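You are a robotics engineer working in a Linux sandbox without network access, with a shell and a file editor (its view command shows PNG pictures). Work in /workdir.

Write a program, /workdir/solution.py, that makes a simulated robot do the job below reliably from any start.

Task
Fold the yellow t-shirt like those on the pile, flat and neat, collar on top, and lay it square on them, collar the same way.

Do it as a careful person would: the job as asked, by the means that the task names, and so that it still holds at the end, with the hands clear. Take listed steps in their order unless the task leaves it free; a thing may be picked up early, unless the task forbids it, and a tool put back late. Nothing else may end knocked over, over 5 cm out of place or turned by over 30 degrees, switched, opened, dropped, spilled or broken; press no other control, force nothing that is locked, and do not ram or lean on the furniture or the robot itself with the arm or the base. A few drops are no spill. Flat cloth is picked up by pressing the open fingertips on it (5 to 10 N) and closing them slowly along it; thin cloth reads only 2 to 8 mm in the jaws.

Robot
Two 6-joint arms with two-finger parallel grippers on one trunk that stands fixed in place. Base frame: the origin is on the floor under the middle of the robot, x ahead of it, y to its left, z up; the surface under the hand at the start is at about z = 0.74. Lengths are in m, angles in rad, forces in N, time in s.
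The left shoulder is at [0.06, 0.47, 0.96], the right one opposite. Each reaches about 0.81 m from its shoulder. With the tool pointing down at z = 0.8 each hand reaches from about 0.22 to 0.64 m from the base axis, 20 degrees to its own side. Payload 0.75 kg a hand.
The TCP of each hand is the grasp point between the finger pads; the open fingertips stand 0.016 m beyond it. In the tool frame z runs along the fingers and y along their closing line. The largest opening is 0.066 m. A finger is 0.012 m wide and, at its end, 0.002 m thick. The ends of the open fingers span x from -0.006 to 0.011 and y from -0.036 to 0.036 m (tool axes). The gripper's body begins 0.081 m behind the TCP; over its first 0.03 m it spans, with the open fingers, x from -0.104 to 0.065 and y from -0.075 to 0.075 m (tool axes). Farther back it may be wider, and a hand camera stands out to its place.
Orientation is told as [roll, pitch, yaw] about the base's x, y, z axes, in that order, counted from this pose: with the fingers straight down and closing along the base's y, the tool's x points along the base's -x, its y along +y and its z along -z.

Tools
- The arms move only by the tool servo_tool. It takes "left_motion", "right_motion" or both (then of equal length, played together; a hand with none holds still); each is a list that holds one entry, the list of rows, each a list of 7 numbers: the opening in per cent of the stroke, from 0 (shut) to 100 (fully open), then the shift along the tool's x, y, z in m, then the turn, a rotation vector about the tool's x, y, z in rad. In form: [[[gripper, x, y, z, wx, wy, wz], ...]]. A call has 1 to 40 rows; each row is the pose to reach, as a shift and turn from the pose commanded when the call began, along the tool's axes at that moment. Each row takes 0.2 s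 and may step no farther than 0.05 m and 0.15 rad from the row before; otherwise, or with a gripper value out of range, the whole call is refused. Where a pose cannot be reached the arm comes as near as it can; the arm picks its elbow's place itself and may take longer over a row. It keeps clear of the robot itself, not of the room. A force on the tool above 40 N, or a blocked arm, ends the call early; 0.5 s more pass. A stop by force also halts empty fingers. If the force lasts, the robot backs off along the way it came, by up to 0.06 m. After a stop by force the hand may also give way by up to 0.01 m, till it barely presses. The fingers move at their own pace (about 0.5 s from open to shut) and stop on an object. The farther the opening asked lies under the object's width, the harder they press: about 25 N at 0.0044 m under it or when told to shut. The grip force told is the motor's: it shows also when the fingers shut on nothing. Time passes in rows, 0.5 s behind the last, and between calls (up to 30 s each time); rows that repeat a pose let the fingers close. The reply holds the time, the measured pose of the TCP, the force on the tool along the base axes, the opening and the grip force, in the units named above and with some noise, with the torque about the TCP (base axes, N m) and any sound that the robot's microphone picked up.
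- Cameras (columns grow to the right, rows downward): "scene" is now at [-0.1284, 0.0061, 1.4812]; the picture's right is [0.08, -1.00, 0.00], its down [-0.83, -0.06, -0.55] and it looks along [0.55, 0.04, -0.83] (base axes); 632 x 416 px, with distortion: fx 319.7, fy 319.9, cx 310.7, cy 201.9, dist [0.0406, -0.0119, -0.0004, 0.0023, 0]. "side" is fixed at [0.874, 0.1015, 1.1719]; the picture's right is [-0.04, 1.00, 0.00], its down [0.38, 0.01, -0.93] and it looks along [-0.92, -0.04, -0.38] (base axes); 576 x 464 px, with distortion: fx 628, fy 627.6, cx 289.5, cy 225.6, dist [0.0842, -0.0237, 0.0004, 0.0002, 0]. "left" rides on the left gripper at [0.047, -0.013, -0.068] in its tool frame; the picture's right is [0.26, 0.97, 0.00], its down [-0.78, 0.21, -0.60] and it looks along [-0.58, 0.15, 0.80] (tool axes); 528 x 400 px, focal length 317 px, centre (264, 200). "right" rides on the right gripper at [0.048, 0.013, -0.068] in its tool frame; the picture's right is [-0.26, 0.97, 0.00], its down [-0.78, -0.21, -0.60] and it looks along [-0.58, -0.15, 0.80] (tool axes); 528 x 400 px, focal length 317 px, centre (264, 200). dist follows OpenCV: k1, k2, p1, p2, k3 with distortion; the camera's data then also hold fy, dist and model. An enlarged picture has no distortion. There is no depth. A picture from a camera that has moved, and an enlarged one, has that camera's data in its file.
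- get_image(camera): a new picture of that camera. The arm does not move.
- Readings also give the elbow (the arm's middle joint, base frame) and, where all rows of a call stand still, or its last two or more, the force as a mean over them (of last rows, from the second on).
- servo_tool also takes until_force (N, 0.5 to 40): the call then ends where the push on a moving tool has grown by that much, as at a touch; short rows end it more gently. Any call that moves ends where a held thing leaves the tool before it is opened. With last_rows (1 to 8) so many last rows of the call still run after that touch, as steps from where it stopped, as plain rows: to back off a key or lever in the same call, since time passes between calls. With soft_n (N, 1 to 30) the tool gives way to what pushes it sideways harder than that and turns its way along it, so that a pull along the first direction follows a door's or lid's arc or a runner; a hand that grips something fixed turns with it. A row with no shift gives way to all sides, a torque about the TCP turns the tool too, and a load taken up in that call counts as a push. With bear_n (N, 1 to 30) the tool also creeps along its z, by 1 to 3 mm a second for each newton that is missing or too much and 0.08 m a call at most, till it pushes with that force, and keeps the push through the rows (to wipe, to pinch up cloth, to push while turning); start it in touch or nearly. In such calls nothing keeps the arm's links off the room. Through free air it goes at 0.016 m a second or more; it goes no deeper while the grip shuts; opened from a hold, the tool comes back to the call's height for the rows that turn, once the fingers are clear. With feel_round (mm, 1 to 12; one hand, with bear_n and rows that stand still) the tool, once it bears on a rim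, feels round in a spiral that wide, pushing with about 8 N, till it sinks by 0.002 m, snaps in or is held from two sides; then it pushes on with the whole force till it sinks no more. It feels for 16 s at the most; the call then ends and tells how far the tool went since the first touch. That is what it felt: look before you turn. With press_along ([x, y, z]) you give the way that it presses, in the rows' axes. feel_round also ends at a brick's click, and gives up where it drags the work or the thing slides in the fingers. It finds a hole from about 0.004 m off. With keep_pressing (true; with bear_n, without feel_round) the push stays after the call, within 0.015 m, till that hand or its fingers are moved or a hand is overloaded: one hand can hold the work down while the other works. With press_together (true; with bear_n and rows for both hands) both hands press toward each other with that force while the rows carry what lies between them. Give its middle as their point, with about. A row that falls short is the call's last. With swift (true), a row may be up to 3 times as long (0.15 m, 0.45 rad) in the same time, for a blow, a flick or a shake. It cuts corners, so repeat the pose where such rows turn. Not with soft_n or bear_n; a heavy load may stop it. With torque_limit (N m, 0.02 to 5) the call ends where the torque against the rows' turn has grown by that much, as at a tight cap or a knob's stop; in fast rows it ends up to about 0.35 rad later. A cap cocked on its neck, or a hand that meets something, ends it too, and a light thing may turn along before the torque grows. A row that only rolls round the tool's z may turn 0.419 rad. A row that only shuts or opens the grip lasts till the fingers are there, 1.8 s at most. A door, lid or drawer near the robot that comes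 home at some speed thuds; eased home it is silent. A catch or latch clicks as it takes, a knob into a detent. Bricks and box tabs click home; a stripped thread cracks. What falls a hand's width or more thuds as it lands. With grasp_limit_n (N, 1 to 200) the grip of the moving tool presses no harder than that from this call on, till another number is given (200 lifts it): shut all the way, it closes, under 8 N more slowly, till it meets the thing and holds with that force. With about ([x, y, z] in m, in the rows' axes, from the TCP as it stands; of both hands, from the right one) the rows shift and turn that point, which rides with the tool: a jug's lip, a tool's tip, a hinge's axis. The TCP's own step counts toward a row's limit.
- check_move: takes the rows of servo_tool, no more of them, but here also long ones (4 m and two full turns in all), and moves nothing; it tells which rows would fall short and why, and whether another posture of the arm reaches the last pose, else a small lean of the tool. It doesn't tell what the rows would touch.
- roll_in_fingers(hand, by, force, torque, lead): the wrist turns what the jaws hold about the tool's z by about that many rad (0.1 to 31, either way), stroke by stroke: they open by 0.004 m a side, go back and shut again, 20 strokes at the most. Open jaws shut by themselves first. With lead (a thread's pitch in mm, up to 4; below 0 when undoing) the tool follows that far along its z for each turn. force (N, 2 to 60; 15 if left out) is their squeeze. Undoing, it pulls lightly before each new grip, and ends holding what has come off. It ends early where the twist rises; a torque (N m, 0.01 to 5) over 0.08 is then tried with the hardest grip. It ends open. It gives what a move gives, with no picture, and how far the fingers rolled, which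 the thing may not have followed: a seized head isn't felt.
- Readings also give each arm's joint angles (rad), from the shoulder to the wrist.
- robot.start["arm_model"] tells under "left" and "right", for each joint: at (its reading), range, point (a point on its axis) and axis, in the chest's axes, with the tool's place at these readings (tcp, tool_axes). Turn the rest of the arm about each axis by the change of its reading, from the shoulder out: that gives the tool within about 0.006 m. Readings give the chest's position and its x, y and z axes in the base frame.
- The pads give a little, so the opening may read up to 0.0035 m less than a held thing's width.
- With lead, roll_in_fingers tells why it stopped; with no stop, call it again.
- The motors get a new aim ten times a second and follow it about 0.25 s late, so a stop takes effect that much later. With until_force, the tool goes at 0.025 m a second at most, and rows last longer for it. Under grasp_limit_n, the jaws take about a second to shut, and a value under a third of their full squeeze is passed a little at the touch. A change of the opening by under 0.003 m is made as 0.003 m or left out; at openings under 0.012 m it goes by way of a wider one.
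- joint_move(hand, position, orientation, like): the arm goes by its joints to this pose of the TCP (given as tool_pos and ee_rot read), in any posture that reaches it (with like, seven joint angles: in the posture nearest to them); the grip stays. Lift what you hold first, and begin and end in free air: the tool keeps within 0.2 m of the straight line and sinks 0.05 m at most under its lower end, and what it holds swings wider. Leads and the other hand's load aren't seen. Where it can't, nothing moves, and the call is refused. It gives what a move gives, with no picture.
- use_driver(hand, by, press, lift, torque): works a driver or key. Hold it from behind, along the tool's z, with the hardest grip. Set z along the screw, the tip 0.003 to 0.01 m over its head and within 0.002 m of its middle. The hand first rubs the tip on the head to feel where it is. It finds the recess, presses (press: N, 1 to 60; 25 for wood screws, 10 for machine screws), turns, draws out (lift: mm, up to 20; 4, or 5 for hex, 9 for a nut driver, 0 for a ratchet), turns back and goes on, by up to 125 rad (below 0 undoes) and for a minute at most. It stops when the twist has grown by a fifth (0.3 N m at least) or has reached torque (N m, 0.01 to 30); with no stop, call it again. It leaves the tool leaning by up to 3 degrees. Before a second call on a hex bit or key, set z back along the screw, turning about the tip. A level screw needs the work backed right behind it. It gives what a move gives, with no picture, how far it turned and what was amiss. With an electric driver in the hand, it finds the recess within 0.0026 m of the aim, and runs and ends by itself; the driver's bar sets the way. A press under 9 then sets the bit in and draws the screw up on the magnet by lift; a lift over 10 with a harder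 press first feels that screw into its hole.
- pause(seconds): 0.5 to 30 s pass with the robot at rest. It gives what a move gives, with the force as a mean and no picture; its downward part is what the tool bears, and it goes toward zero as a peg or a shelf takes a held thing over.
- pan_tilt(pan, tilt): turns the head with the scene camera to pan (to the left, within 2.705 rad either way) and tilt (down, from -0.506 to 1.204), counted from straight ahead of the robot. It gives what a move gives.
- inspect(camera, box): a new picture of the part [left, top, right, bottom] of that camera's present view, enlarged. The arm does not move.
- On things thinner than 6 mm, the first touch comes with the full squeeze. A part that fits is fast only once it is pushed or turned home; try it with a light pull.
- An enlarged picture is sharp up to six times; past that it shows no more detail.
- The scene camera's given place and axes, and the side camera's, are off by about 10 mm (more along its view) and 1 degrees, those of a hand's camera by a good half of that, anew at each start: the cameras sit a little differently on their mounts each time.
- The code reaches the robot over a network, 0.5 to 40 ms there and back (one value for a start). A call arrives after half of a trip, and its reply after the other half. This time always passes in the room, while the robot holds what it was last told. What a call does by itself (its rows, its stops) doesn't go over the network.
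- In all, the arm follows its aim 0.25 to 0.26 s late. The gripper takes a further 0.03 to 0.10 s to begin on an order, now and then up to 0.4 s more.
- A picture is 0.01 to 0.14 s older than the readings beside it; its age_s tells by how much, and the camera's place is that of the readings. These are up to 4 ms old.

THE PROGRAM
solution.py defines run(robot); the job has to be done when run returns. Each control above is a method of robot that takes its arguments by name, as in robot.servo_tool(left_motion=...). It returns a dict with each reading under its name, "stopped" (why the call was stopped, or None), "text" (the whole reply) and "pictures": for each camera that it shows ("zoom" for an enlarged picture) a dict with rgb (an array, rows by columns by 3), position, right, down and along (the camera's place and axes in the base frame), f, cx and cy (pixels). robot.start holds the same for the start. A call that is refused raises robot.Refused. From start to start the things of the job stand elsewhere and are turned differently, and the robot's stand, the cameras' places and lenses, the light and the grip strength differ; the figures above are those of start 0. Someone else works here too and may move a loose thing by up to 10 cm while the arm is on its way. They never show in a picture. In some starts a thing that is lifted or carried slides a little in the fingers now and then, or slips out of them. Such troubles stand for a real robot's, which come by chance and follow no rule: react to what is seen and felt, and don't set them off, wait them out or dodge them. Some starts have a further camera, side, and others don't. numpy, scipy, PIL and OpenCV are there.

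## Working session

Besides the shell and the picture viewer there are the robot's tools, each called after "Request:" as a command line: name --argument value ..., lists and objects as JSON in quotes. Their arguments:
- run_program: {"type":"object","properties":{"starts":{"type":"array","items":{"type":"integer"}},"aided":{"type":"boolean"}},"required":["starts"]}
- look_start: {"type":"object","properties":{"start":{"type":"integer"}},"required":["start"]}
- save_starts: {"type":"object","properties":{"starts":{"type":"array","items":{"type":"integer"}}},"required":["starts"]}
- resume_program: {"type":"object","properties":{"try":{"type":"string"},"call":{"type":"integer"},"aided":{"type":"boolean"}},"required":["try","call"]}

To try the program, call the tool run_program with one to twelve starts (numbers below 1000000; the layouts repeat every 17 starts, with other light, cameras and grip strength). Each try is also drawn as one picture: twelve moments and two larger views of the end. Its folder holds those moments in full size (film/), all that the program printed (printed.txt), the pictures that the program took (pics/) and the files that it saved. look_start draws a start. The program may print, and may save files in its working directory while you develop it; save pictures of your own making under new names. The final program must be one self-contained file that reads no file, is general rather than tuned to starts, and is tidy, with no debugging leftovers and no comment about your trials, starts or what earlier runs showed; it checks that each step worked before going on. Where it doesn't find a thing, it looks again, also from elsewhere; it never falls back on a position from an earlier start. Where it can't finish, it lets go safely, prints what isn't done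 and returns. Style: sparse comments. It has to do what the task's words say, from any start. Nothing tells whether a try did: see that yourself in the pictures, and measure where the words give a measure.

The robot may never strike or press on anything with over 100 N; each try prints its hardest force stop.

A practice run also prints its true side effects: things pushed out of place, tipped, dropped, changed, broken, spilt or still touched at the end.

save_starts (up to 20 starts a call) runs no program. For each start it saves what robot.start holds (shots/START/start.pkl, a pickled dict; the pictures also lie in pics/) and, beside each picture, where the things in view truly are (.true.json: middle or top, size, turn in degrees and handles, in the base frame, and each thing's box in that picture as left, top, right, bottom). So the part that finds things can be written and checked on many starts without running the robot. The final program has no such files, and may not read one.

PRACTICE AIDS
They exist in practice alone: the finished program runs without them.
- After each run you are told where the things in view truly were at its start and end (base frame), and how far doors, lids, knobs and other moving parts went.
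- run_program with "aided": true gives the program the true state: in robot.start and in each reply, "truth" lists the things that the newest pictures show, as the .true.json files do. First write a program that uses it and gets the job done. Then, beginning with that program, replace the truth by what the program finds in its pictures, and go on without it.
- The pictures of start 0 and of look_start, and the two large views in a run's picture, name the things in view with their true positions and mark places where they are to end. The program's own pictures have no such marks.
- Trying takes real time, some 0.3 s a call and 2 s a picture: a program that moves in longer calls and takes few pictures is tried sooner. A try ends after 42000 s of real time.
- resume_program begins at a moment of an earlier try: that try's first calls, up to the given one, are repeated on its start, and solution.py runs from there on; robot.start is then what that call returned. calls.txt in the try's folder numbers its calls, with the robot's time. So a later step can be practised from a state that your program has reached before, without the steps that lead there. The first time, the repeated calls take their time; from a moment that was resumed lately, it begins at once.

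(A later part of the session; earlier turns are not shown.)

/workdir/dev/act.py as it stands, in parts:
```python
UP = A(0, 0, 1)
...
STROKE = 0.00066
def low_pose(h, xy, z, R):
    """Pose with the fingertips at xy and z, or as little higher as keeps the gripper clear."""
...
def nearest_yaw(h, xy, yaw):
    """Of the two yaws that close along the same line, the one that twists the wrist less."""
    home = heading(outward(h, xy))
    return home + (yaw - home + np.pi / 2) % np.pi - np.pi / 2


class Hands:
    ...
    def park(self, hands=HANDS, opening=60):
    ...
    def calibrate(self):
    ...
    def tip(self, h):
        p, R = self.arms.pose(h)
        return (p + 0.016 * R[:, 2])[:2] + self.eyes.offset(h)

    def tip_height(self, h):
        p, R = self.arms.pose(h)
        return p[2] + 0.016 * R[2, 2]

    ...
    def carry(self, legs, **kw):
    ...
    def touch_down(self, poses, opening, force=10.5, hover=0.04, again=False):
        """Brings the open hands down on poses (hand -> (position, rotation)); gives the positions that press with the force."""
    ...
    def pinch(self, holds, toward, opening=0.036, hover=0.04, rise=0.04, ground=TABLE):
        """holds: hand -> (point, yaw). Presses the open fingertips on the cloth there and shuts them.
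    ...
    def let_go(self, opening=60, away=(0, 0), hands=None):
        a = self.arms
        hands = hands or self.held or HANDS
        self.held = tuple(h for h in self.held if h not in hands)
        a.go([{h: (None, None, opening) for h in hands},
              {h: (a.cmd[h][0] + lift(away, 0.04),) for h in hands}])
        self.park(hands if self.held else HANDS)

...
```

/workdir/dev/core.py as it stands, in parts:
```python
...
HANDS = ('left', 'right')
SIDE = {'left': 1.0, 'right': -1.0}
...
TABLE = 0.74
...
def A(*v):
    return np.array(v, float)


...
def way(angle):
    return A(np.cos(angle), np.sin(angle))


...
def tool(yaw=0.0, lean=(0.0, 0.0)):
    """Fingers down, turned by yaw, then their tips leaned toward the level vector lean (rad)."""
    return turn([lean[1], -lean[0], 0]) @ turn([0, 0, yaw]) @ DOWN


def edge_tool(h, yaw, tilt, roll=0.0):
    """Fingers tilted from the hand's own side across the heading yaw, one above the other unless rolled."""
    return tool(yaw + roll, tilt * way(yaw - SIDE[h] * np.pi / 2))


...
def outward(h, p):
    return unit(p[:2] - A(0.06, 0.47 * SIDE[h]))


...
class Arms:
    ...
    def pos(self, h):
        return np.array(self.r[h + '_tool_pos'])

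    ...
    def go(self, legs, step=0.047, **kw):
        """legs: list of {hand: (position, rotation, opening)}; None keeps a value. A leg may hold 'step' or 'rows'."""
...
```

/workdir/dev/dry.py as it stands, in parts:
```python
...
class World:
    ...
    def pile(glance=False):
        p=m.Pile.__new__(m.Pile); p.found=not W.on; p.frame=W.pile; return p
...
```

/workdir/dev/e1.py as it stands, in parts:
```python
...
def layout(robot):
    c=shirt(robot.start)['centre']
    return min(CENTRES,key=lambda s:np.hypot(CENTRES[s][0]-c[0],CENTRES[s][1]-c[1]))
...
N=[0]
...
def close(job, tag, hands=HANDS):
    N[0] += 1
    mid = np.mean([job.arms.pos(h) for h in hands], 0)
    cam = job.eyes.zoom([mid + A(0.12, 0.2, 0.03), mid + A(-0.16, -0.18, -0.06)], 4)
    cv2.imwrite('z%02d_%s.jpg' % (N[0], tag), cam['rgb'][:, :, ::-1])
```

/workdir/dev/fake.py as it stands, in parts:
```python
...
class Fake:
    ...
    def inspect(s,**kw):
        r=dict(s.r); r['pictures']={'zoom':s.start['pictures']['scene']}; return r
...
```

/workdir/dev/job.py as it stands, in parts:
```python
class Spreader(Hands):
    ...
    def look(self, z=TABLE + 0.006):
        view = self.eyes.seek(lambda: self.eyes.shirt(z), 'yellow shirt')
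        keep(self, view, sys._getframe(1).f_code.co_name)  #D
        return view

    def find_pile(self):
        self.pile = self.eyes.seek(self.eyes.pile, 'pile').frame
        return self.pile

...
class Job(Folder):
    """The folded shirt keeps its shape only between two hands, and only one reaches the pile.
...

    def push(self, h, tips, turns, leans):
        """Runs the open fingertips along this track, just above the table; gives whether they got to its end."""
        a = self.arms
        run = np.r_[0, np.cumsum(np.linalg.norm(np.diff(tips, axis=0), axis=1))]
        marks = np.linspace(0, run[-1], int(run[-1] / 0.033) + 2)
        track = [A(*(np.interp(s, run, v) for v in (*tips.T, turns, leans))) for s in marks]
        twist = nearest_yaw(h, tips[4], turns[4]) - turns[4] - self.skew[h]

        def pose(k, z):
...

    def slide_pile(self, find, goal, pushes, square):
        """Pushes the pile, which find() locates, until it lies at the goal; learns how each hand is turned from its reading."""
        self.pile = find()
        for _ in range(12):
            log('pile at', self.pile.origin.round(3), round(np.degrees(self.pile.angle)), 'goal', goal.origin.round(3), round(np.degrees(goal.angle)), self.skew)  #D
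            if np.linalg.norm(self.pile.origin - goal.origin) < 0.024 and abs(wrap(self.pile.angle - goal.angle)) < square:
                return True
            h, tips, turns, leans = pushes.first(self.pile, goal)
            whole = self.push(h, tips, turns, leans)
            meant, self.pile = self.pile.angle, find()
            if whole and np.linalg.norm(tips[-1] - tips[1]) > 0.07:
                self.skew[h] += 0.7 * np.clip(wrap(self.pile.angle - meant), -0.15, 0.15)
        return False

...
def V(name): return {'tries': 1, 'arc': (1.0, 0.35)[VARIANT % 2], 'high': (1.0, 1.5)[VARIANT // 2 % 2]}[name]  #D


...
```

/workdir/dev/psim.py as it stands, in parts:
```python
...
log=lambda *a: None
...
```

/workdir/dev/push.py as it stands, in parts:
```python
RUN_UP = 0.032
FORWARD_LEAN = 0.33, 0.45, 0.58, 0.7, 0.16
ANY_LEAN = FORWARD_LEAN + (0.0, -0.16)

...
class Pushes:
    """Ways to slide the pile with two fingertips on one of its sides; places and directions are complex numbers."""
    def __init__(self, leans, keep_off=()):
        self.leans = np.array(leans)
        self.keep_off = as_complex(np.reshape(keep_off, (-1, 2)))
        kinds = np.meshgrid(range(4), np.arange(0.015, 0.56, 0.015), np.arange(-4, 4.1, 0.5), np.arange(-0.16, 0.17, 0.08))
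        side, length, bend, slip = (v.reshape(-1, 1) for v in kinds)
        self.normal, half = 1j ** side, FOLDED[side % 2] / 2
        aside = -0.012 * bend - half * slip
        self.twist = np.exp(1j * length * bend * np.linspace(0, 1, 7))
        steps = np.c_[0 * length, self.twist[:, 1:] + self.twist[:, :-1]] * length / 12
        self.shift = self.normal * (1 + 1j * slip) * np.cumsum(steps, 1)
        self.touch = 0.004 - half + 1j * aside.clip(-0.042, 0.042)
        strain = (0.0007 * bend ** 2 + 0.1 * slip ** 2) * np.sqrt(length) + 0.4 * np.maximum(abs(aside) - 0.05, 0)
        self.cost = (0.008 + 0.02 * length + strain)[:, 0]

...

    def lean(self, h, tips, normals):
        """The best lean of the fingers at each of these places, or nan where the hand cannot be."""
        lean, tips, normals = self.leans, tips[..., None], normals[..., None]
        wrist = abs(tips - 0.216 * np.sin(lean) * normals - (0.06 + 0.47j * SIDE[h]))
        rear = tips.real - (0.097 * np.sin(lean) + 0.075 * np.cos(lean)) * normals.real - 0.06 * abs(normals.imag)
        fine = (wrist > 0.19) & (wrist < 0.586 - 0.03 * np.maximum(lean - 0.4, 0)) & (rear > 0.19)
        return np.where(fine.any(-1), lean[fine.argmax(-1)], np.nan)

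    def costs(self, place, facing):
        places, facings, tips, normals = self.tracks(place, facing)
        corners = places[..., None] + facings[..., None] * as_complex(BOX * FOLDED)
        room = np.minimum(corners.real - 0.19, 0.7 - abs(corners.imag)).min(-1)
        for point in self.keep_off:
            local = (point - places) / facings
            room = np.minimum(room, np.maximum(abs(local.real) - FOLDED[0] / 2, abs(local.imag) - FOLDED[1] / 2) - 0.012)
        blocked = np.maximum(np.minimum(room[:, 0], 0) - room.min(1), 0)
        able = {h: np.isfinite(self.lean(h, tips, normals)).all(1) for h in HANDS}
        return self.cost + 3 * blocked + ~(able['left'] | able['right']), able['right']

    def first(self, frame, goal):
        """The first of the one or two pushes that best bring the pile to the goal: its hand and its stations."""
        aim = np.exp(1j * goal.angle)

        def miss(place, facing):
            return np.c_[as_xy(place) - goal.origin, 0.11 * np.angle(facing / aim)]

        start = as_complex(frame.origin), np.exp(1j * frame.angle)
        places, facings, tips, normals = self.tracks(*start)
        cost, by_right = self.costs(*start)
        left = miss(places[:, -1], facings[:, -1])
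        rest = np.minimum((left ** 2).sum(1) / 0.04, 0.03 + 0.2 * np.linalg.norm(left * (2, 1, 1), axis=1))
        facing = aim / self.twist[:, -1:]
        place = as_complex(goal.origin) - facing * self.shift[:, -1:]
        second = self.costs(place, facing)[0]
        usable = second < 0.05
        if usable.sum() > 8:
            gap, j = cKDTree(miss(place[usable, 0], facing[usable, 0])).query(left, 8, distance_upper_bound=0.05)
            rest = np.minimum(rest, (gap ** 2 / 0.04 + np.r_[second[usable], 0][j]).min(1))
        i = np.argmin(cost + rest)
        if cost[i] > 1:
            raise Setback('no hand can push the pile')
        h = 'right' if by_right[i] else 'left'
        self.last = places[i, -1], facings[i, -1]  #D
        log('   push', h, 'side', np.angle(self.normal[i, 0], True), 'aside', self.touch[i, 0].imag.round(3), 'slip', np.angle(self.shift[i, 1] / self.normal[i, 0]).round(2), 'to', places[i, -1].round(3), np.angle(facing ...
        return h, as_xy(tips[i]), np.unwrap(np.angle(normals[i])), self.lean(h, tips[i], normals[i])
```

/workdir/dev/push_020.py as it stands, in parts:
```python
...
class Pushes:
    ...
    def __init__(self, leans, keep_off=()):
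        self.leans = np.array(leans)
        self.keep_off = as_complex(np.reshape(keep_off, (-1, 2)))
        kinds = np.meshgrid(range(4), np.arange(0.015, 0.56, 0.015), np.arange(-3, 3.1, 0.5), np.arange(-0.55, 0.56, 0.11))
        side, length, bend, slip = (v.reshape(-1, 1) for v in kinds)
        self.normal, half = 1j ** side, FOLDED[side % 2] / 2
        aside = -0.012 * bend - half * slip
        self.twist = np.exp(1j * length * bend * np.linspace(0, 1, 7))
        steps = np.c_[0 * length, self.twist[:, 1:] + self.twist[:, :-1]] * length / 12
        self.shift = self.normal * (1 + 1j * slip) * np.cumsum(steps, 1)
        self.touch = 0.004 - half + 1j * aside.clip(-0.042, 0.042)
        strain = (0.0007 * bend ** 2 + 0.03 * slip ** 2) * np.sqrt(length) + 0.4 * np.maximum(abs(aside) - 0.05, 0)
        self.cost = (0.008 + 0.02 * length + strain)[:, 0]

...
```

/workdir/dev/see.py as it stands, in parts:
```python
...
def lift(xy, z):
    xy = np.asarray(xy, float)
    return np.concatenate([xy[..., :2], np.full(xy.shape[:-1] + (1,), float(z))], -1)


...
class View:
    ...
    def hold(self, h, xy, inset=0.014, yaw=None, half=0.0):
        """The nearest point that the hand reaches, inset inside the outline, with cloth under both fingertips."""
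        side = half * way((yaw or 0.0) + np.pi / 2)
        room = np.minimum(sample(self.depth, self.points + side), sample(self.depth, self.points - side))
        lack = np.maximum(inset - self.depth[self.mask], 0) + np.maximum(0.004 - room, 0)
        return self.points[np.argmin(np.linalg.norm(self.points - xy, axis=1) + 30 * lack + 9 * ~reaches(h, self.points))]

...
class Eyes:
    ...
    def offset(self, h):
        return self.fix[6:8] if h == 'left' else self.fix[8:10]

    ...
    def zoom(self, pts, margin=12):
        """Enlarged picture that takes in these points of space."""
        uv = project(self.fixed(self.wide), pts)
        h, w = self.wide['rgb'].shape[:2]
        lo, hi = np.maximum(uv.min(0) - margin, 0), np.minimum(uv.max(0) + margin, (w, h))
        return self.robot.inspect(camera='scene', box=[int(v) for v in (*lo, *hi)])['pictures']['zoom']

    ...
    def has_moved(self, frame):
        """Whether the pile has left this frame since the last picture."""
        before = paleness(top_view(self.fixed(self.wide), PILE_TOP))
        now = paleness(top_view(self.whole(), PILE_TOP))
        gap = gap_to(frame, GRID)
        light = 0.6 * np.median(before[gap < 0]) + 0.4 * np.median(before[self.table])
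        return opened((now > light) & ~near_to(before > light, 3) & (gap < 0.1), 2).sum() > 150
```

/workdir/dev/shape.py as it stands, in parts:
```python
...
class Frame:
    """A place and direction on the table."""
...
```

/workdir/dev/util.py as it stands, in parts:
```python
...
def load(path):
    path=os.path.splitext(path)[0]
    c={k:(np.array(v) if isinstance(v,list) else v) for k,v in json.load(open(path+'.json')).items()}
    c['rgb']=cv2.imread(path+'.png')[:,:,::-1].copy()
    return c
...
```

View /workdir/dev/s1.png

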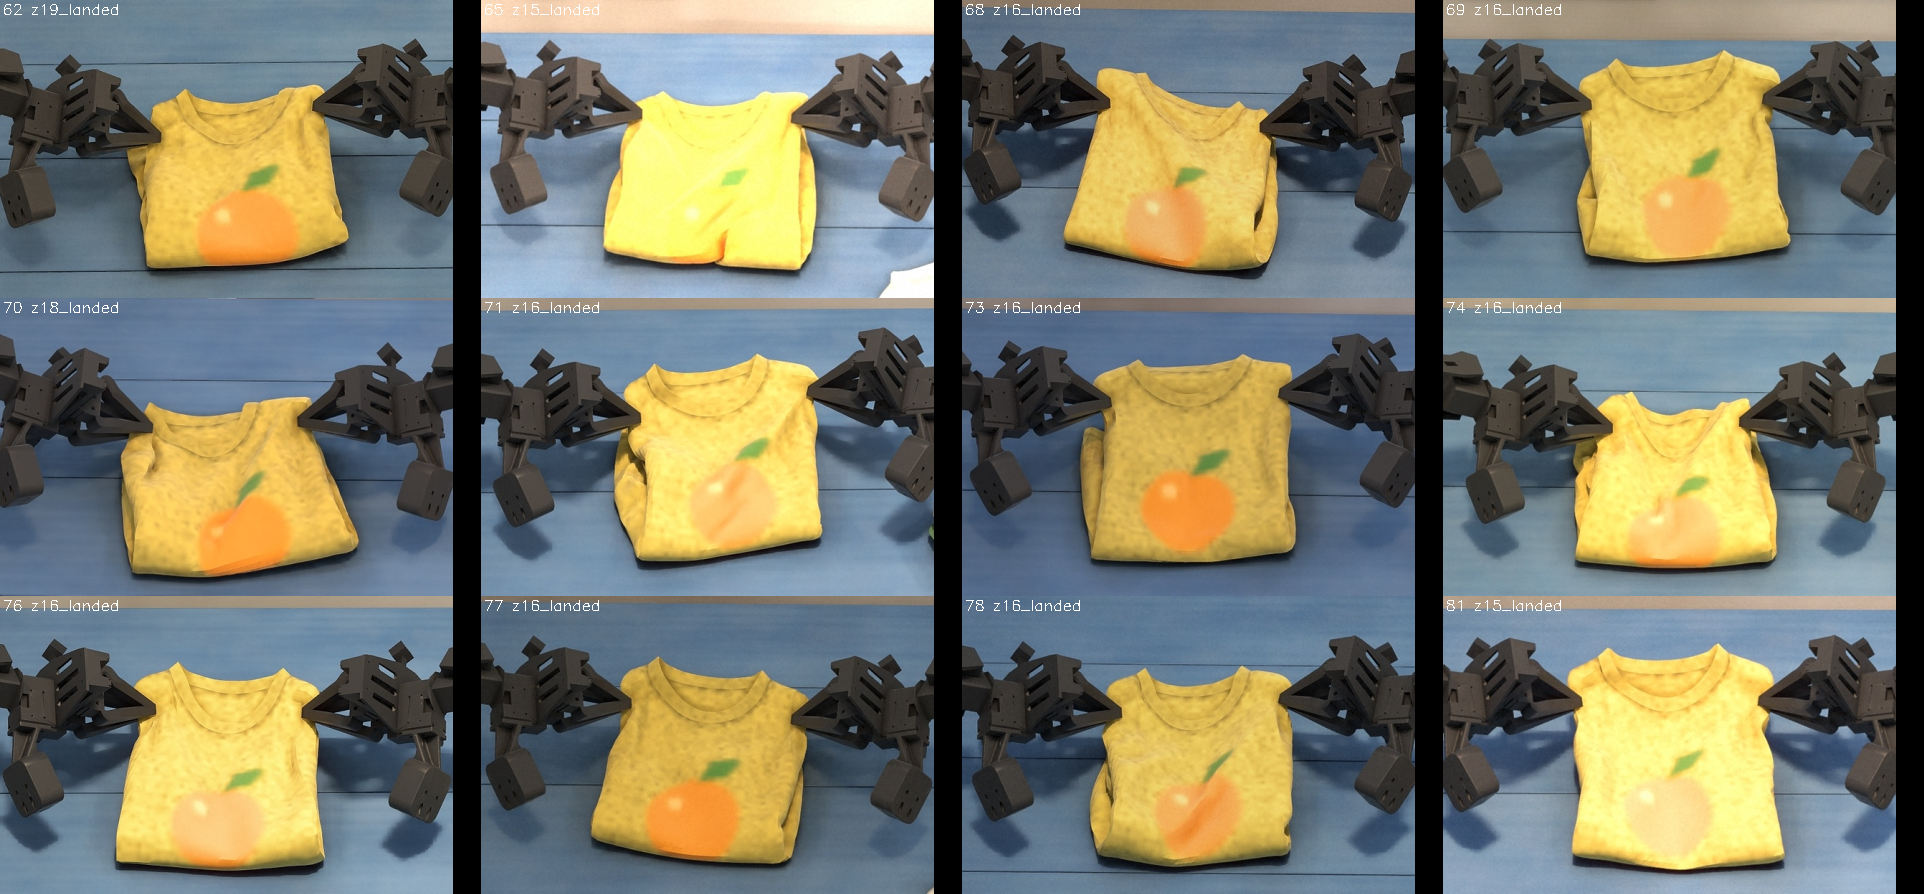

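```bash
cd /workdir/dev; cat big.py util.py | head -60; grep -h calibration ../runs/024_start*/log.txt; python3 - <<'E'
import pickle
s=pickle.load(open('/workdir/shots/1000/start.pkl','rb'))
m=s['arm_model']['left']
print(m.keys() if isinstance(m,dict) else type(m)); print(m); print([k for k in s])
E
```

```text
"""big.py RUN regex cols w starts...: crops around the cloth."""
from util import *
import re
exec(open('/workdir/dev/see.py').read())
def tile(f,w,span=0.54):
    if f.endswith('.jpg'):
        im=cv2.imread(f); m=opened(colours(im[:,:,::-1].astype(np.float32))[1],2); m=biggest(m); q=np.argwhere(m)
        c=(q.min(0)+q.max(0))//2 if len(q) else (200,300); r=int(max(75,np.ptp(q,axis=0).max()*0.7)) if len(q) else 200
        im=cv2.getRectSubPix(im,(2*r,2*r),(float(c[1]),float(c[0])))
    else:
        im=cv2.imread(f); J=json.load(open(f[:-8]+'.json')); T=J['truth']
        m=biggest(opened(colours(im[:,:,::-1].astype(np.float32))[1],2)); q=np.argwhere(m); c=(q.min(0)+q.max(0))//2; r=int(max(80,np.ptp(q,axis=0).max()*0.56))
        for gx in np.arange(0.2,0.9,0.05):
            for gy in np.arange(-0.7,0.7,0.05): im[tuple(np.round(to_px((gx,gy))).astype(int)[::-1])]=255
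        if T:
            for p,k in zip(T['own_corners']+[T['neck']],[(255,0,0),(255,0,0),(0,0,255),(0,0,255),(255,0,255)]): cv2.circle(im,tuple(np.round(to_px(p[:2])).astype(int)),1,k,-1)
        for p in J['marks']: cv2.drawMarker(im,tuple(to_px(p[:2]).astype(int)),(255,255,255),1,6,1)
        im=cv2.getRectSubPix(im,(2*r,2*r),(float(c[1]),float(c[0])))
    o=cv2.resize(im,(w,w),interpolation=cv2.INTER_CUBIC)
    cv2.putText(o,re.search(r'(\d+)_start(\d+)',f).expand(r'\1/\2 ')+os.path.basename(f).replace('_raw','')[1:-4],(2,14),0,.5,(255,255,255),1)
    return o
if __name__=='__main__':
    run,pat,cols,w=sys.argv[1],sys.argv[2],int(sys.argv[3]),int(sys.argv[4]); ims=[]
    for k in sys.argv[5:] or sorted({int(d.split('start')[1]) for d in glob.glob(f'/workdir/runs/{run}_start*')}):
        fs=sorted(glob.glob(f'/workdir/runs/{run}_start{k}/v*_raw.png')+glob.glob(f'/workdir/runs/{run}_start{k}/[vw]*.jpg'),key=lambda f:os.path.basename(f)[1:])
        ims+=[tile(f,w) for f in fs if re.search(pat,os.path.basename(f))]
    sheet(ims,cols,'/workdir/dev/s.png')
import json,numpy as np,cv2,glob,sys,os
sys.path.insert(0,'/workdir/dev')
from core import *
def load(path):
    path=os.path.splitext(path)[0]
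    c={k:(np.array(v) if isinstance(v,list) else v) for k,v in json.load(open(path+'.json')).items()}
    c['rgb']=cv2.imread(path+'.png')[:,:,::-1].copy()
    return c
def top(c,x=(0.15,1.05),y=(-0.85,0.85),res=0.002,z=0.74,grid=0.1):
    X,Y=np.meshgrid(np.arange(x[1],x[0],-res),np.arange(y[1],y[0],-res),indexing='ij')
    uv=project(c,np.stack([X,Y,X*0+z],-1)).astype(np.float32)
    im=cv2.remap(c['rgb'],uv[...,0],uv[...,1],cv2.INTER_LINEAR)[:,:,::-1].copy()
    if grid:
        for gx in np.arange(-1,1.2,grid):
            r=int(round((x[1]-gx)/res)); cv2.putText(im,'%.2f'%gx,(0,r),0,.35,(255,255,255))
            for gy in np.arange(-1,1.2,grid):
                q=int(round((y[1]-gy)/res)); cv2.drawMarker(im,(q,r),(255,255,255),0,5)
                cv2.putText(im,'%.1f'%gy,(q,10),0,.35,(255,255,255))
    return im
def sheet(ims,cols,out,w=None):
    if w: ims=[cv2.resize(i,(w,int(i.shape[0]*w/i.shape[1])),interpolation=cv2.INTER_AREA) for i in ims]
    H=max(i.shape[0] for i in ims);W=max(i.shape[1] for i in ims)
    S=np.zeros((H*((len(ims)+cols-1)//cols),W*cols,3),np.uint8)
    for k,i in enumerate(ims): S[k//cols*H:k//cols*H+i.shape[0],k%cols*W:k%cols*W+i.shape[1]]=i
    cv2.imwrite(out,S)
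calibration [ 6.5  1.5  0.8  0.9  0.3  0.4 54.7  0.8] [  5.   1.  -6.  -5.  -7. -11.  -2.  -1.   2.   1.]
calibration [1.3 1.1 0.6 0.3 0.3 0.7 2.  0.9] [ 3. -4.  6.  5. -1. 13.  1.  1. -1. -0.]
calibration [2.1 1.  1.4 0.9 3.1 2.1 6.4] [-5. -6.  3. -4. 26. 21. -1. -0.  1.  0.]
calibration [0.4 1.7 0.7 0.3 0.5 1.1 0.6 1.8] [14. -2.  5.  2.  8. 10. -0.  1. -0. -1.]
calibration [0.9 1.4 0.9 0.1 1.4 1.5 0.3] [ -2.  -4.  -6.   2. -18.  11.   0.   0.  -0.   0.]
calibration [ 2.1  5.5  0.4  1.6  2.4  0.9  1.  44.6] [ 11.   0.  -0.  -8.   5. -21.  -0.  -0.  -0.   0.]
calibration [0.6 3.4 0.2 0.2 0.6 1.2 0.7 1.6] [ 9.  3. 14. -9. -4. 12. -1.  1.  1. -1.]
calibration [ 0.7  1.1  0.6  1.6  2.1  0.7 15.7  1. ] [ 9.  2. -6. -9. 10.  8. -1. -0.  0. -0.]
calibration [0.5 1.1 0.6 0.3 1.1 0.3 0.8] [ 0. -5. -7. -1. -2. -8.  1.  1. -1. -0.]
calibration [0.7 0.7 0.9 0.6 0.2 0.2 0.9 1.7] [ 4. -6. 10. -5. 18.  6.  0. -2. -0.  3.]
calibration [1.1 2.3 0.3 1.  0.5 1.3 1.3 2.5] [ 4.  3.  2. -6.  7.  7.  0.  1. -1. -1.]
calibration [ 2.4  3.5  0.6  0.8  1.7  1.1 60.8  1. ] [  3.  12.   7. -17.  19. -11.  -1.  -1.   1.   0.]
dict_keys(['at', 'range', 'point', 'axis', 'slides', 'tcp', 'tool_axes'])
{'at': [0.16197, -0.04835, 0.0, 1.82317, -0.0007, 1.38282, 0.1604], 'range': [[-3.05433, 3.05433], [-1.81514, 1.22173], [0.0, 0.0], [0.03491, 3.10669], [-3.05433, 3.05433], [-1.8326, 2.19911], [-3.05433, 3.05433]], 'point': [[0.06, 0.47, -0.048], [0.06, 0.47, 0.0], [0.06, 0.47, 0.0], [0.1044, 0.4627, 0.3025], [0.2977, 0.4312, 0.262], [0.3943, 0.4154, 0.2417], [0.3927, 0.4157, 0.137]], 'axis': [[0.0, 0.0, -1.0], [0.1613, 0.9869, 0.0], [0.0, 0.0, 0.0], [0.1613, 0.9869, 0.0], [-0.9664, 0.1579, 0.2027], [0.1614, 0.9869, 0.0007], [0.0158, -0.0033, 0.9999]], 'slides': [False, False, False, False, False, False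, False], 'tcp': [0.3913, 0.416, 0.042], 'tool_axes': [[-0.9999, 0.001, 0.015], [0.001, 1.0, 0.0033], [-0.015, 0.0033, -0.9999]]}
['stopped', 'text', 't', 'left_tool_pos', 'left_ee_rot', 'left_force', 'left_torque', 'left_width', 'left_finger_force', 'left_joint angles', 'left_elbow', 'right_tool_pos', 'right_ee_rot', 'right_force', 'right_torque', 'right_width', 'right_finger_force', 'right_joint angles', 'right_elbow', 'chest position', 'chest axes', 'head pan, tilt', 'pictures', 'arm_model']
```

```bash
cd /workdir/runs; grep -A12 "side 0.0" 024_start71/log.txt | cut -c1-420 | head -50; grep -A8 "side 0.0" 024_start68/log.txt 024_start62/log.txt -h| cut -c1-200 | head -30
```

```text
   push right side 180.0 aside 0.009 slip -0.08 to (0.398-0.333j) 14.0 cost 0.01 0.014 [0.   0.16 0.16 0.16 0.33 0.33 0.33 0.33]
down t=131.4 real=3540  
     r [0.6138, -0.2932, 0.757] err [ 4  4 13] rerr 0.03 F [-2.6, -1.4, 16.7] w 0.0659 0.0
   level 0.748 risen 0.7425
   seg 1 [ 0.585 -0.299] z 3.9 lag [-2.  2. -2.] F [-11.4, -4.1, 1.0] 
   seg 2 [ 0.56  -0.305] z -5.8 lag [-0.  1. -8.] F [14.9, 4.0, -1.7] 
   seg 3 [ 0.534 -0.309] z 9.3 lag [0. 1. 1.] F [-10.8, -4.4, 1.8] 
   seg 4 [ 0.519 -0.313] z 9.3 lag [11.  2. 11.] F [15.4, 1.4, 10.3] 
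   pile size [0.222 0.184] 1632
   pile size [0.221 0.185] 1553
pile at [ 0.392 -0.327] 6 goal [ 0.346 -0.037] 5 {'left': 0.0, 'right': np.float64(-0.10499999999999993)}
   push right side 90.0 aside -0.008 slip 0.08 to (0.341-0.046j) 6.0 cost 0.014 0.002 [0.33 0.33 0.33 0.33 0.33 0.33 0.33 0.33]
down t=142.1 real=3580  
--
   push right side 0.0 aside 0.003 slip 0.08 to (0.472-0.324j) 15.0 cost 0.009 0.0 [0.33 0.33 0.33 0.33 0.33 0.33 0.33 0.33]
down t=200.0 real=5103  
     r [0.3043, -0.3714, 0.785] err [ 7  8 32] rerr 0.02 F [0.7, 1.8, 2.2] w 0.0659 0.1
down t=200.7 real=5105  
     r [0.3028, -0.3723, 0.7801] err [ 5  7 31] rerr 0.02 F [-0.7, 0.6, 1.9] w 0.0659 0.1
down t=201.7 real=5109  
     r [0.3018, -0.3721, 0.7766] err [ 4  8 33] rerr 0.02 F [-2.0, 0.3, 2.0] w 0.0659 0.0
down t=202.4 real=5112  
     r [0.3016, -0.3721, 0.7761] err [ 4  8 37] rerr 0.03 F [-1.5, 1.3, 3.0] w 0.0659 0.0
down t=203.3 real=5114  
     r [0.3007, -0.3727, 0.7717] err [ 3  7 37] rerr 0.03 F [-3.6, 0.5, 2.4] w 0.0659 0.2
down t=204.0 real=5117  
     r [0.3014, -0.373, 0.7672] err [ 4  7 37] rerr 0.04 F [-2.3, -0.2, 2.8] w 0.0659 0.1
--
   push right side 0.0 aside -0.018 slip 0.16 to (0.474-0.322j) 15.0 cost 0.009 0.0 [0.33 0.33 0.33 0.33 0.33 0.33 0.33 0.33]
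down t=212.8 real=5284  
     r [0.3078, -0.3872, 0.7912] err [ 8  9 38] rerr 0.03 F [1.4, 0.9, 2.7] w 0.0659 0.1
down t=213.5 real=5286  
     r [0.3081, -0.388, 0.7866] err [ 8  8 38] rerr 0.03 F [1.6, -0.5, 3.0] w 0.0659 0.1
down t=214.2 real=5288  
     r [0.3076, -0.3886, 0.7821] err [ 8  7 38] rerr 0.03 F [2.5, -0.1, 3.6] w 0.0659 0.1
down t=214.9 real=5291  
     r [0.3065, -0.3886, 0.778] err [ 7  7 38] rerr 0.02 F [-0.3, -0.9, 2.2] w 0.0659 0.0
down t=215.7 real=5294  
     r [0.3075, -0.3875, 0.7742] err [ 8  8 39] rerr 0.02 F [2.9, -1.2, 2.7] w 0.0659 0.1
down t=216.4 real=5296  
     r [0.3075, -0.3861, 0.7696] err [ 8 10 39] rerr 0.02 F [1.5, -0.8, 2.3] w 0.0659 0.1
--
   push right side 0.0 aside -0.006 slip 0.16 to (0.475-0.322j) 15.0 cost 0.009 0.0 [0.33 0.33 0.33 0.33 0.33 0.33 0.33 0.33]
SHORT 2 0.799999999999983 t: 226.1
left_tool_pos: [0.292, 0.4204, 1.0796]
left_ee_rot: [-0.009, 0.002, 0.002]
left_force: [1.4, -1.3, 0.2]
left_torque: [0.01, -0.02, 0.04]
left_width: 0.04
left_finger_force: 0.1
   push right side -90.0 aside 0.009 slip 0.12 to (0.495-0.401j) -8.0 cost 0.016 0.008 [0.33 0.33 0.33 0.33 0.33 0.33 0.33 0.33]
down t=226.5 real=5878  
     r [0.3887, -0.0304, 0.7526] err [-1  4  8] rerr 0.01 F [0.0, 2.1, 3.6] w 0.066 0.1
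down t=227.3 real=5880  
     r [0.3889, -0.0299, 0.7521] err [ 0  5 19] rerr 0.02 F [-12.3, -15.1, 21.8] w 0.066 0.0
   level 0.744 risen 0.7378
   seg 1 [ 0.399 -0.067] z -4.8 lag [-3. -1. -9.] F [8.3, 11.7, -4.6] 
   seg 2 [ 0.416 -0.091] z -0.4 lag [-3. -0. -9.] F [8.2, 11.8, -3.8] 
   seg 3 [ 0.434 -0.114] z 0.1 lag [-3.  1. -9.] F [8.7, 10.1, -3.2] 
--
   push right side 0.0 aside -0.03 slip 0.16 to (0.513-0.407j) -12.0 cost 0.01 0.004 [0.33 0.33 0.33 0.33 0.33 0.33 0.33 0.33]
down t=242.5 real=6287  
     r [0.3175, -0.3953, 0.7582] err [4 5 5] rerr 0.03 F [0.8, 0.9, 0.8] w 0.0654 0.0
down t=243.2 real=6308  
     r [0.3167, -0.3954, 0.7567] err [4 5 9] rerr 0.04 F [-15.4, -8.2, 27.6] w 0.0639 0.1
   level 0.7487 risen 0.7497
   seg 1 [ 0.344 -0.401] z 0.3 lag [-3.  3.  2.] F [-3.3, -1.3, 1.9] 
   seg 2 [ 0.371 -0.407] z 0.5 lag [-2.  3.  2.] F [-4.7, -0.4, 2.5] 
   seg 3 [ 0.396 -0.411] z 0.9 lag [-3.  3.  3.] F [-5.4, 0.0, 2.5] 
--
   push right side -90.0 aside 0.003 slip 0.12 to (0.397-0.364j) -14.0 cost 0.016 0.012 [0.   0.16 0.33 0.33 0.33 0.33 0.33 0.33]
down t=205.8 real=4776  
     r [0.3462, 0.026, 0.7553] err [ 7  0 11] rerr 0.03 F [-1.1, -2.1, 14.0] w 0.0648 0.1
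   level 0.7463 risen 0.7409
   seg 1 [ 0.353 -0.004] z 4.0 lag [ 2.  0. -1.] F [-4.0, -5.1, 1.7] 
   seg 2 [ 0.363 -0.031] z 1.0 lag [ 0.  2. -0.] F [-6.3, -8.7, 2.3] 
   seg 3 [ 0.365 -0.051] z -4.9 lag [-10.  11.  -5.] F [4.9, 13.0, 0.8] 
   seg 4 [ 0.382 -0.091] z -4.5 lag [-4.  1. -9.] F [6.4, 9.8, -2.6] 
   seg 5 [ 0.394 -0.125] z -2.0 lag [ -0.  -3. -12.] F [6.6, 8.5, -3.9] 
--
```

View /workdir/start0/pics/000_scene.png

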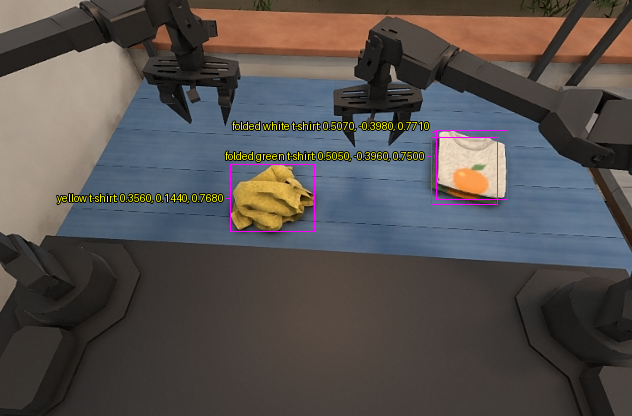

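```bash
cd /workdir/dev; for f in core see shape act push job; do cp $f.py ${f}_024.py; done
python3 - <<'E'
import re
p=open('push.py').read()
p=p.replace("FORWARD_LEAN = 0.33, 0.45, 0.58, 0.7, 0.16\n","FORWARD_LEAN = 0.33, 0.45, 0.16, 0.58\n")
p=p.replace("np.arange(-4, 4.1, 0.5)","np.arange(-3, 3.1, 0.5)")
old=p[p.index("    def lean(self"):p.index("    def costs(")]
new='''    def lean(self, h, tips, normals, margin=0.0):
        """The best lean that the fingers can keep along each track, or nan where the hand cannot follow it."""
        lean, tips, normals = self.leans, tips[..., None], normals[..., None]
        wrist = abs(tips - 0.216 * np.sin(lean) * normals - (0.06 + 0.47j * SIDE[h]))
        rear = tips.real - (0.12 * np.sin(lean) + 0.075 * np.cos(lean)) * normals.real - 0.06 * abs(normals.imag)
        room = np.minimum(np.minimum(wrist - 0.19, 0.586 - 0.03 * np.maximum(lean - 0.4, 0) - wrist), rear - 0.19 - 0.015 * normals.real)
        fine = (room > margin).all(-2)
        return np.where(fine.any(-1), lean[fine.argmax(-1)], np.nan)

'''
p=p.replace(old,new)
p=p.replace("def costs(self, place, facing):","def costs(self, place, facing, margin=0.0):")
p=p.replace("able = {h: np.isfinite(self.lean(h, tips, normals)).all(1) for h in HANDS}","able = {h: np.isfinite(self.lean(h, tips, normals, margin)) for h in HANDS}")
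p=p.replace("second = self.costs(place, facing)[0]","second = self.costs(place, facing, 0.015)[0]")
p=p.replace("            rest = np.minimum(rest, (gap ** 2 / 0.04 + np.r_[second[usable], 0][j]).min(1))","            rest = np.minimum(rest, (gap ** 2 / 0.04 + np.r_[second[usable], 0][j]).min(1) + (abs(self.shift[:, -1]) < 0.04))")
open('push.py','w').write(p)
j=open('job.py').read()
old=j[j.index("    def push(self, h, tips"):j.index("    def slide_pile(")]
new='''    def push(self, h, tips, turns, lean):
        """Runs the open fingertips along this track, so low that they meet the lowest shirt; gives whether they got to its end."""
        a = self.arms
        run = np.r_[0, np.cumsum(np.linalg.norm(np.diff(tips, axis=0), axis=1))]
        marks = np.linspace(0, run[-1], int(run[-1] / 0.03) + 2)
        track = [A(*(np.interp(s, run, v) for v in (*tips.T, turns))) for s in marks]
        twist = nearest_yaw(h, tips[4], turns[4]) - turns[4] - self.skew[h]

        def pose(k, z):
            R = tool(track[k][2] + twist, lean * way(track[k][2]))
            return lift(track[k][:2] - self.eyes.offset(h), z) - 0.016 * R[:, 2], R

        self.carry({h: (*pose(0, TABLE + 0.14), 100)}, step=0.1, swift=True)
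        if self.eyes.has_moved(self.pile):
            log('PILE MOVED')  #D
            self.park((h,))
            return False
        self.home = self.home or self.pile
        self.touch_down({h: pose(0, TABLE)}, 100 * STROKE, 10, again=True)
        level = self.tip_height(h) + V('level')
        a.go({h: pose(0, level + 0.004)})
        k, snags, lag = 1, 0, 0.004 * way(turns[0]) @ outward(h, tips[0]) - 0.002
        log('   level', level.round(4), 'risen', self.tip_height(h).round(4))  #D
        while k < len(track) and snags < 2:
            free = a.go({h: pose(k, level - lag)}, step=0.031) and self.lag(h)[:2] @ way(track[k][2]) > -0.018
            log('   seg' if free else 'JAM', k, self.tip(h).round(3), 'z', round(1000 * (self.tip_height(h) - level), 1), 'lag', (1000 * self.lag(h)).round(), 'F', a.r[h + '_force'], a.r['stopped'] or '')  #D
            if free:
                k, lag = k + 1, np.clip(self.lag(h)[2], -0.012, 0.006)
            else:
                snags += 1
                a.go({h: (a.pos(h) + lift(-0.014 * way(track[k][2]), 0.012),)})
                p, R = a.pose(h)
                self.touch_down({h: (p + (TABLE - self.tip_height(h)) * UP, R)}, 100 * STROKE, 10, 0.015, again=True)
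                level = self.tip_height(h) + V('level') + 0.002
        close(self, 'pushed', (h,))  #D
        a.go([{h: (a.cmd[h][0] + lift(-back * way(track[k - 1][2]), up),)} for back, up in ((0.018, 0.008), (0.024, 0.1))])
        self.park((h,))
        self.pile = Frame(self.pile.origin, self.pile.angle + track[k - 1][2] - turns[0])
        return k == len(track)

'''
j=j.replace(old,new).replace("h, tips, turns, leans = pushes.first","h, tips, turns, lean = pushes.first").replace("self.push(h, tips, turns, leans)","self.push(h, tips, turns, lean)")
open('job.py','w').write(j)
E
cat psim.py; python3 psim.py 170 | tail -12
```

```text
from util import *
import time
log=lambda *a: None
exec(open('see.py').read()); exec(open('shape.py').read()); exec(open('push.py').read())
H=[(0.507,-0.398,-13),(0.41,-0.449,30),(0.43,-0.359,22),(0.476,-0.321,15),(0.412,-0.398,15),(0.395,-0.503,-15),(0.399,-0.386,-24),(0.394,-0.471,-23),(0.512,-0.364,17),(0.387,-0.295,25),(0.506,-0.365,8),(0.467,-0.392,-29),(0.461,-0.359,2),(0.503,-0.381,-23),(0.407,-0.255,33),(0.45,-0.369,-9),(0.46,-0.297,-11)]
def slide(P,f,goal,bias,tol,sq,rng):
    seq=[]
    for n in range(10):
        if np.linalg.norm(f.origin-goal.origin)<tol and abs(wrap(f.angle-goal.angle))<sq: return f,seq
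        try: h,tips,turns,leans=P.first(f,goal)
        except Setback: return f,seq+['!!']
        z0=as_complex(f.origin); z1,fa=P.last; d=z1-z0; L=abs(d); mean=np.exp(1j*turns[1:].mean())
        loc=d/mean; k=min(1,L/0.08)
        d=(loc.real+rng.normal(0,0.005)+1j*(0.6*loc.imag+L*(0.4*bias[h]+rng.normal(0,0.04))))*mean
        ang=f.angle+k*(wrap(np.angle(fa)-f.angle)+bias[h])+rng.normal(0,0.025)
        if L>0.07: bias[h]-=0.7*wrap(ang-np.angle(fa))
        f=Frame(as_xy(z0+d),ang); seq.append('%s%d:%.0f'%(h[0],round(wrap(turns[1]-(ang-(turns[-1]-turns[1])))/(np.pi/2))%4,L*100))
    return f,seq+['XX']
def one(i):
    rng=np.random.default_rng(i); x,y,a=H[i%17]; home=Frame((x,y),np.radians(a)); bias={h:rng.normal(0,0.08) for h in HANDS}
    b=Frame((0.6+rng.normal(0,0.008),rng.normal(0.005,0.012)),rng.normal(-0.04,0.07)); size=A(0.225,0.195)
    place=b(A(-(size[0]+FOLDED[0])/2-0.036,0)); dock=Frame(np.maximum(place,(0.322+0.09*abs(np.sin(b.angle)),-1)),b.angle)
    rim=b(traced(BOX*size,0.035)[0])
    f,s1=slide(Pushes(ANY_LEAN,rim[rim[:,0]<b.origin[0]]),home,dock,bias,0.024,0.2,rng)
    g,s2=slide(Pushes(FORWARD_LEAN),f,home,bias,0.026,0.24,rng)
    return i%17,s1,s2
if __name__=='__main__':
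    from multiprocessing import Pool
    t=time.time(); R=Pool(4).map(one,range(int(sys.argv[1])))
    for r in sorted(R,key=lambda r:r[0]):
        if len(sys.argv)>2 or len(r[1])>4 or len(r[2])>4: print(r[0],' '.join(r[1]),'|',' '.join(r[2]))
    print(np.bincount([len(r[1]) for r in R]),np.bincount([len(r[2]) for r in R]),time.time()-t)
7 r2:8 r1:44 r1:8 l3:8 l3:2 r1:2 r1:4 l3:4 | l3:19 r3:28
[ 0 40 84 28 17  0  0  0  1] [  0   1 100  54  15] 24.909262657165527
```

```bash
cd /workdir/dev; cat > exp25.py <<'E'


def V(name): return {'level': (0.0, 0.003, -0.003)[VARIANT % 3]}[name]


def truth_pile(job, tag):
    r = job.robot.inspect(camera='scene', box=[150, 40, 620, 330])
    N[0] += 1; cv2.imwrite('v%02d_%s.jpg' % (N[0], tag), r['pictures']['zoom']['rgb'][:, :, ::-1])
    log('TRUTH', tag, [(q['name'][7:12], q['centre'], q['yaw']) for q in r['truth'] if 'folded' in q['name']])


def run(robot):
    global VARIANT, ANY_LEAN, FORWARD_LEAN; VARIANT = layout(robot)
    job = Job(robot); a = job.arms
    job.calibrate()
    job.find_pile()
    truth_pile(job, 'start')
    log(robot.check_move(right_motion=[[[50, 0.05, 0, 0.1, 0, 0, 0], [50, 0.05, 0, 0.33, 0, 0, 0]]]).keys())
    log(robot.check_move(right_motion=[[[50, 0.05, 0, 0.1, 0, 0, 0], [50, 0.05, 0, 0.33, 0, 0, 0]]])['text'][-900:])
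    data = []

    def sight(tag, f, z=0.86):
        a.go({h: (*low_pose(h, f(h)[0], z + 0.015, f(h)[1]), 0) for h in HANDS}, step=0.08, swift=True)
        a.go({h: low_pose(h, f(h)[0], z, f(h)[1]) for h in HANDS})
        for h in HANDS:
            p, R = a.pose(h)
            cam = job.eyes.zoom([p + A(0, 0.1, -0.05), p + A(0, -0.1, -0.05), p + 0.12 * UP])
            side = None
            if 'side' in robot.start['pictures'] and h == 'left':
                side = robot.get_image(camera='side')['pictures']['side']
            data.append(dict(tag=tag, h=h, p=p, R=R, q=a.r[h + '_joint angles'], cmd=a.cmd[h], cam=cam, side=side))

    S = SIDE
    for x, y in ((0.3, 0.36), (0.58, 0.4), (0.57, 0.2), (0.33, 0.14)):
        sight('down', lambda h: (A(x, S[h] * y), tool()))
    for yaw in (1.2, -1.2, -2.2):
        sight('yaw', lambda h: (A(0.42, S[h] * 0.2), tool(S[h] * yaw)))
    sight('down', lambda h: (A(0.42, S[h] * 0.2), tool()))
    sight('nip', lambda h: (A(0.29, S[h] * 0.08), tool(0, 0.42 * way(-S[h] * np.pi / 2))))
    for x, rolled in ((0.31, 0.12), (0.38, 0.4), (0.47, 0.65), (0.57, 0.87), (0.65, 1.0)):
        sight('roll%.2f' % rolled, lambda h: (A(x, S[h] * 0.08), edge_tool(h, 0.15 * rolled * S[h], 0.9 + 0.1 * rolled, 2.75 * rolled * S[h])), 0.86 if rolled < 0.9 else 0.83)
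    sight('mid', lambda h: (A(0.5, S[h] * 0.2), edge_tool(h, 0, 0.5, 1.3 * S[h])))
    sight('corner', lambda h: (A(0.5, S[h] * 0.08), tool(S[h] * np.pi / 4, 0.55 * way(-S[h] * np.pi / 4))))
    sight('tow', lambda h: (A(0.36, S[h] * 0.08), edge_tool(h, S[h] * (np.pi / 4 - 0.1), 0.4)))
    sight('there', lambda h: (A(0.26, S[h] * 0.08), edge_tool(h, S[h] * (np.pi / 4 - 0.2), 0.25)))
    sight('fwd', lambda h: (A(0.5, S[h] * 0.35), tool(0, A(0.8, 0))))
    sight('out', lambda h: (A(0.45, S[h] * 0.4), tool(0, A(0, 0.7 * S[h]))))
    sight('back', lambda h: (A(0.4, S[h] * 0.3), tool(0, A(-0.45, 0))))
    job.park()
    pickle.dump(dict(data=data, model=robot.start['arm_model'], fix=job.eyes.fix, chest=robot.start['chest position']), open('cal.pkl', 'wb'))
    view = job.look()
    job.pinch({'left': (view.hold('left', view.centre - A(0.03, 0), 0.03), 0.0)}, view.centre, hover=0.08)
    job.carry([{'left': (lift(xy, z),)} for xy, z in ((view.centre, 1.1), (A(0.6, 0.42), 1.1), (A(0.62, 0.44), 0.8))], step=0.1, swift=True)
    job.let_go()
    for lean in ((0.33, 0.45, 0.16, 0.58), (0.16, 0.33, 0.45, 0.58)):
        log('LEAN', lean[0], 'LEVEL', V('level'))
        try:
            job.slide_pile(job.find_pile, Frame((0.34, 0.0), 0), Pushes(lean + (0.0, -0.16)), 0.16)
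            truth_pile(job, 'dock')
            job.slide_pile(job.find_pile, job.home, Pushes(lean), 0.2)
            truth_pile(job, 'home')
        except Setback as why:
            log('FAILED', why); job.park()
E
./mk.sh core.py e1.py see.py shape.py act.py push.py job.py exp25.py; python3 -m pyflakes ../solution.py | head; cat dry.py | head -60
```

```text
built
"""Dry run of the whole job on drawn views: dry.py START[:mode]..."""
import sys,os,time; sys.path.insert(0,'/workdir/dev')
from fake import *
import cv2
os.makedirs('/tmp/fake',exist_ok=True); os.chdir('/tmp/fake')
sp=importlib.util.spec_from_file_location('sol','/workdir/solution.py'); m=importlib.util.module_from_spec(sp); sp.loader.exec_module(m)
A=m.A
DEV=hasattr(m,'keep')
if DEV:
    m.shot=m.keep=m.st=m.close=m.tr=lambda *a:None
    m.log=lambda *a: print('      ',*a) if a[0] in ('   push','hem end','FLAW','FAILED','on pile','tuck') else None
def draw(poly,ink=None):
    im=np.zeros((m.ROWS,m.COLS,3),np.uint8); im[:]=(80,110,150); cv2.fillPoly(im,[np.round(m.to_px(poly)).astype(np.int32)],(220,180,60))
    if ink is not None: cv2.fillPoly(im,[np.round(m.to_px(ink)).astype(np.int32)],(100,150,60))
    return m.View(im.astype(np.float32),np.ones(im.shape[:2],bool))
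def box(a,b,w=0.088): return A([a,w],[b,w],[b,-w],[a,-w])
class World:
    pass
def trial(k,mode):
    f=Fake(k); f.mod=m; m.VARIANT=0
    j=m.Job(f); j.calibrate=lambda:None; j.eyes.left_edge=0.6; W=World()
    T=([t for t in json.load(open(f'/workdir/shots/{k}/pics/000_scene.true.json'))['things'] if 'white' in t['name']]+[{'centre':[0.41,-0.449],'yaw':-60}])[0]
    W.pile=home=m.Frame(T['centre'][:2],np.radians(T['yaw']+90)); W.views=[]; W.on=False; W.tries=0
    def pile(glance=False):
        p=m.Pile.__new__(m.Pile); p.found=not W.on; p.frame=W.pile; return p
    j.eyes.pile=pile
    size=A(0.215,0.195)
    def bundle(fr): return draw(fr(m.BOX*size),fr(m.BOX*(0.03,0.02)))
    def shirt(z):
        if W.on: return bundle(m.Frame(W.pile(A(0.05 if mode=='redo' and W.tries==1 else 0,0)),W.pile.angle))
        return W.views.pop(0) if len(W.views)>1 else W.views[0]
    j.eyes.shirt=shirt
    def hook(name,before=None,after=None):
        fn=getattr(j,name)
        def g(*a,**kw):
            print('--',name,round(f.r['t'],1))
            if before: before(*a)
            r=fn(*a,**kw)
            if after: after(*a)
            return r
        setattr(j,name,g)
    def pre_spread():
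        W.tries+=1; j.pile=W.pile; near,far=j.lane(); W.fr=m.Frame(far-0.405*m.unit(far-near),m.heading(near-far))
        heap=draw(A([0.3,0.0],[0.5,0.0],[0.5,0.2],[0.3,0.2])); long=draw(A([0.33,-0.02],[0.39,-0.04],[0.5,0.42],[0.42,0.44]))
        W.views=([heap,long] if mode else [])+[draw(m.Frame((0.11,0.05),np.pi)(m.SHAPE)),draw(W.fr(m.SHAPE))]; j.front_faces_me=lambda:False
    def pre_sides(fr):
        one=draw(fr(np.c_[m.SHAPE[:,0],m.SHAPE[:,1].clip(-0.088,0.2)])); strip=draw(fr(box(0,-0.415)))
        ear=draw(fr(A([0,0.088],[-0.33,0.088],[-0.415,0.15],[-0.415,-0.088],[0,-0.088])))
        W.views=[draw(fr(m.SHAPE)),one,one,strip]+([ear] if mode else [])+[strip]
    def pre_half(v,fr):
        W.views=[draw(fr(box(-0.05,-0.4))),bundle(m.Frame(fr(A(-0.335,0)),fr.angle+np.pi))]
    def post_push(h,tips,turns,leans):
        P=W.P; i=np.argmin(abs(P.tracks(m.as_complex(W.pile.origin),np.exp(1j*W.pile.angle))[2]-m.as_complex(tips)).sum(1))
        pl,fa=P.tracks(m.as_complex(W.pile.origin),np.exp(1j*W.pile.angle))[:2]
        W.pile=m.Frame(m.as_xy(pl[i,-1])+0.004*np.random.randn(2),np.angle(fa[i,-1])+0.03*np.random.randn())
    def pre_slide(find,goal,pushes,sq): W.P=pushes
    def on(*a): W.on=True
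    def pre_clear():
        pin=j.pinch
        def p2(*a,**k): pin(*a,**k); W.on=False; j.pinch=pin; W.views=[draw(A([0.45,0.25],[0.6,0.25],[0.6,0.45],[0.45,0.45]))]
python3.13: No module named pyflakes
```

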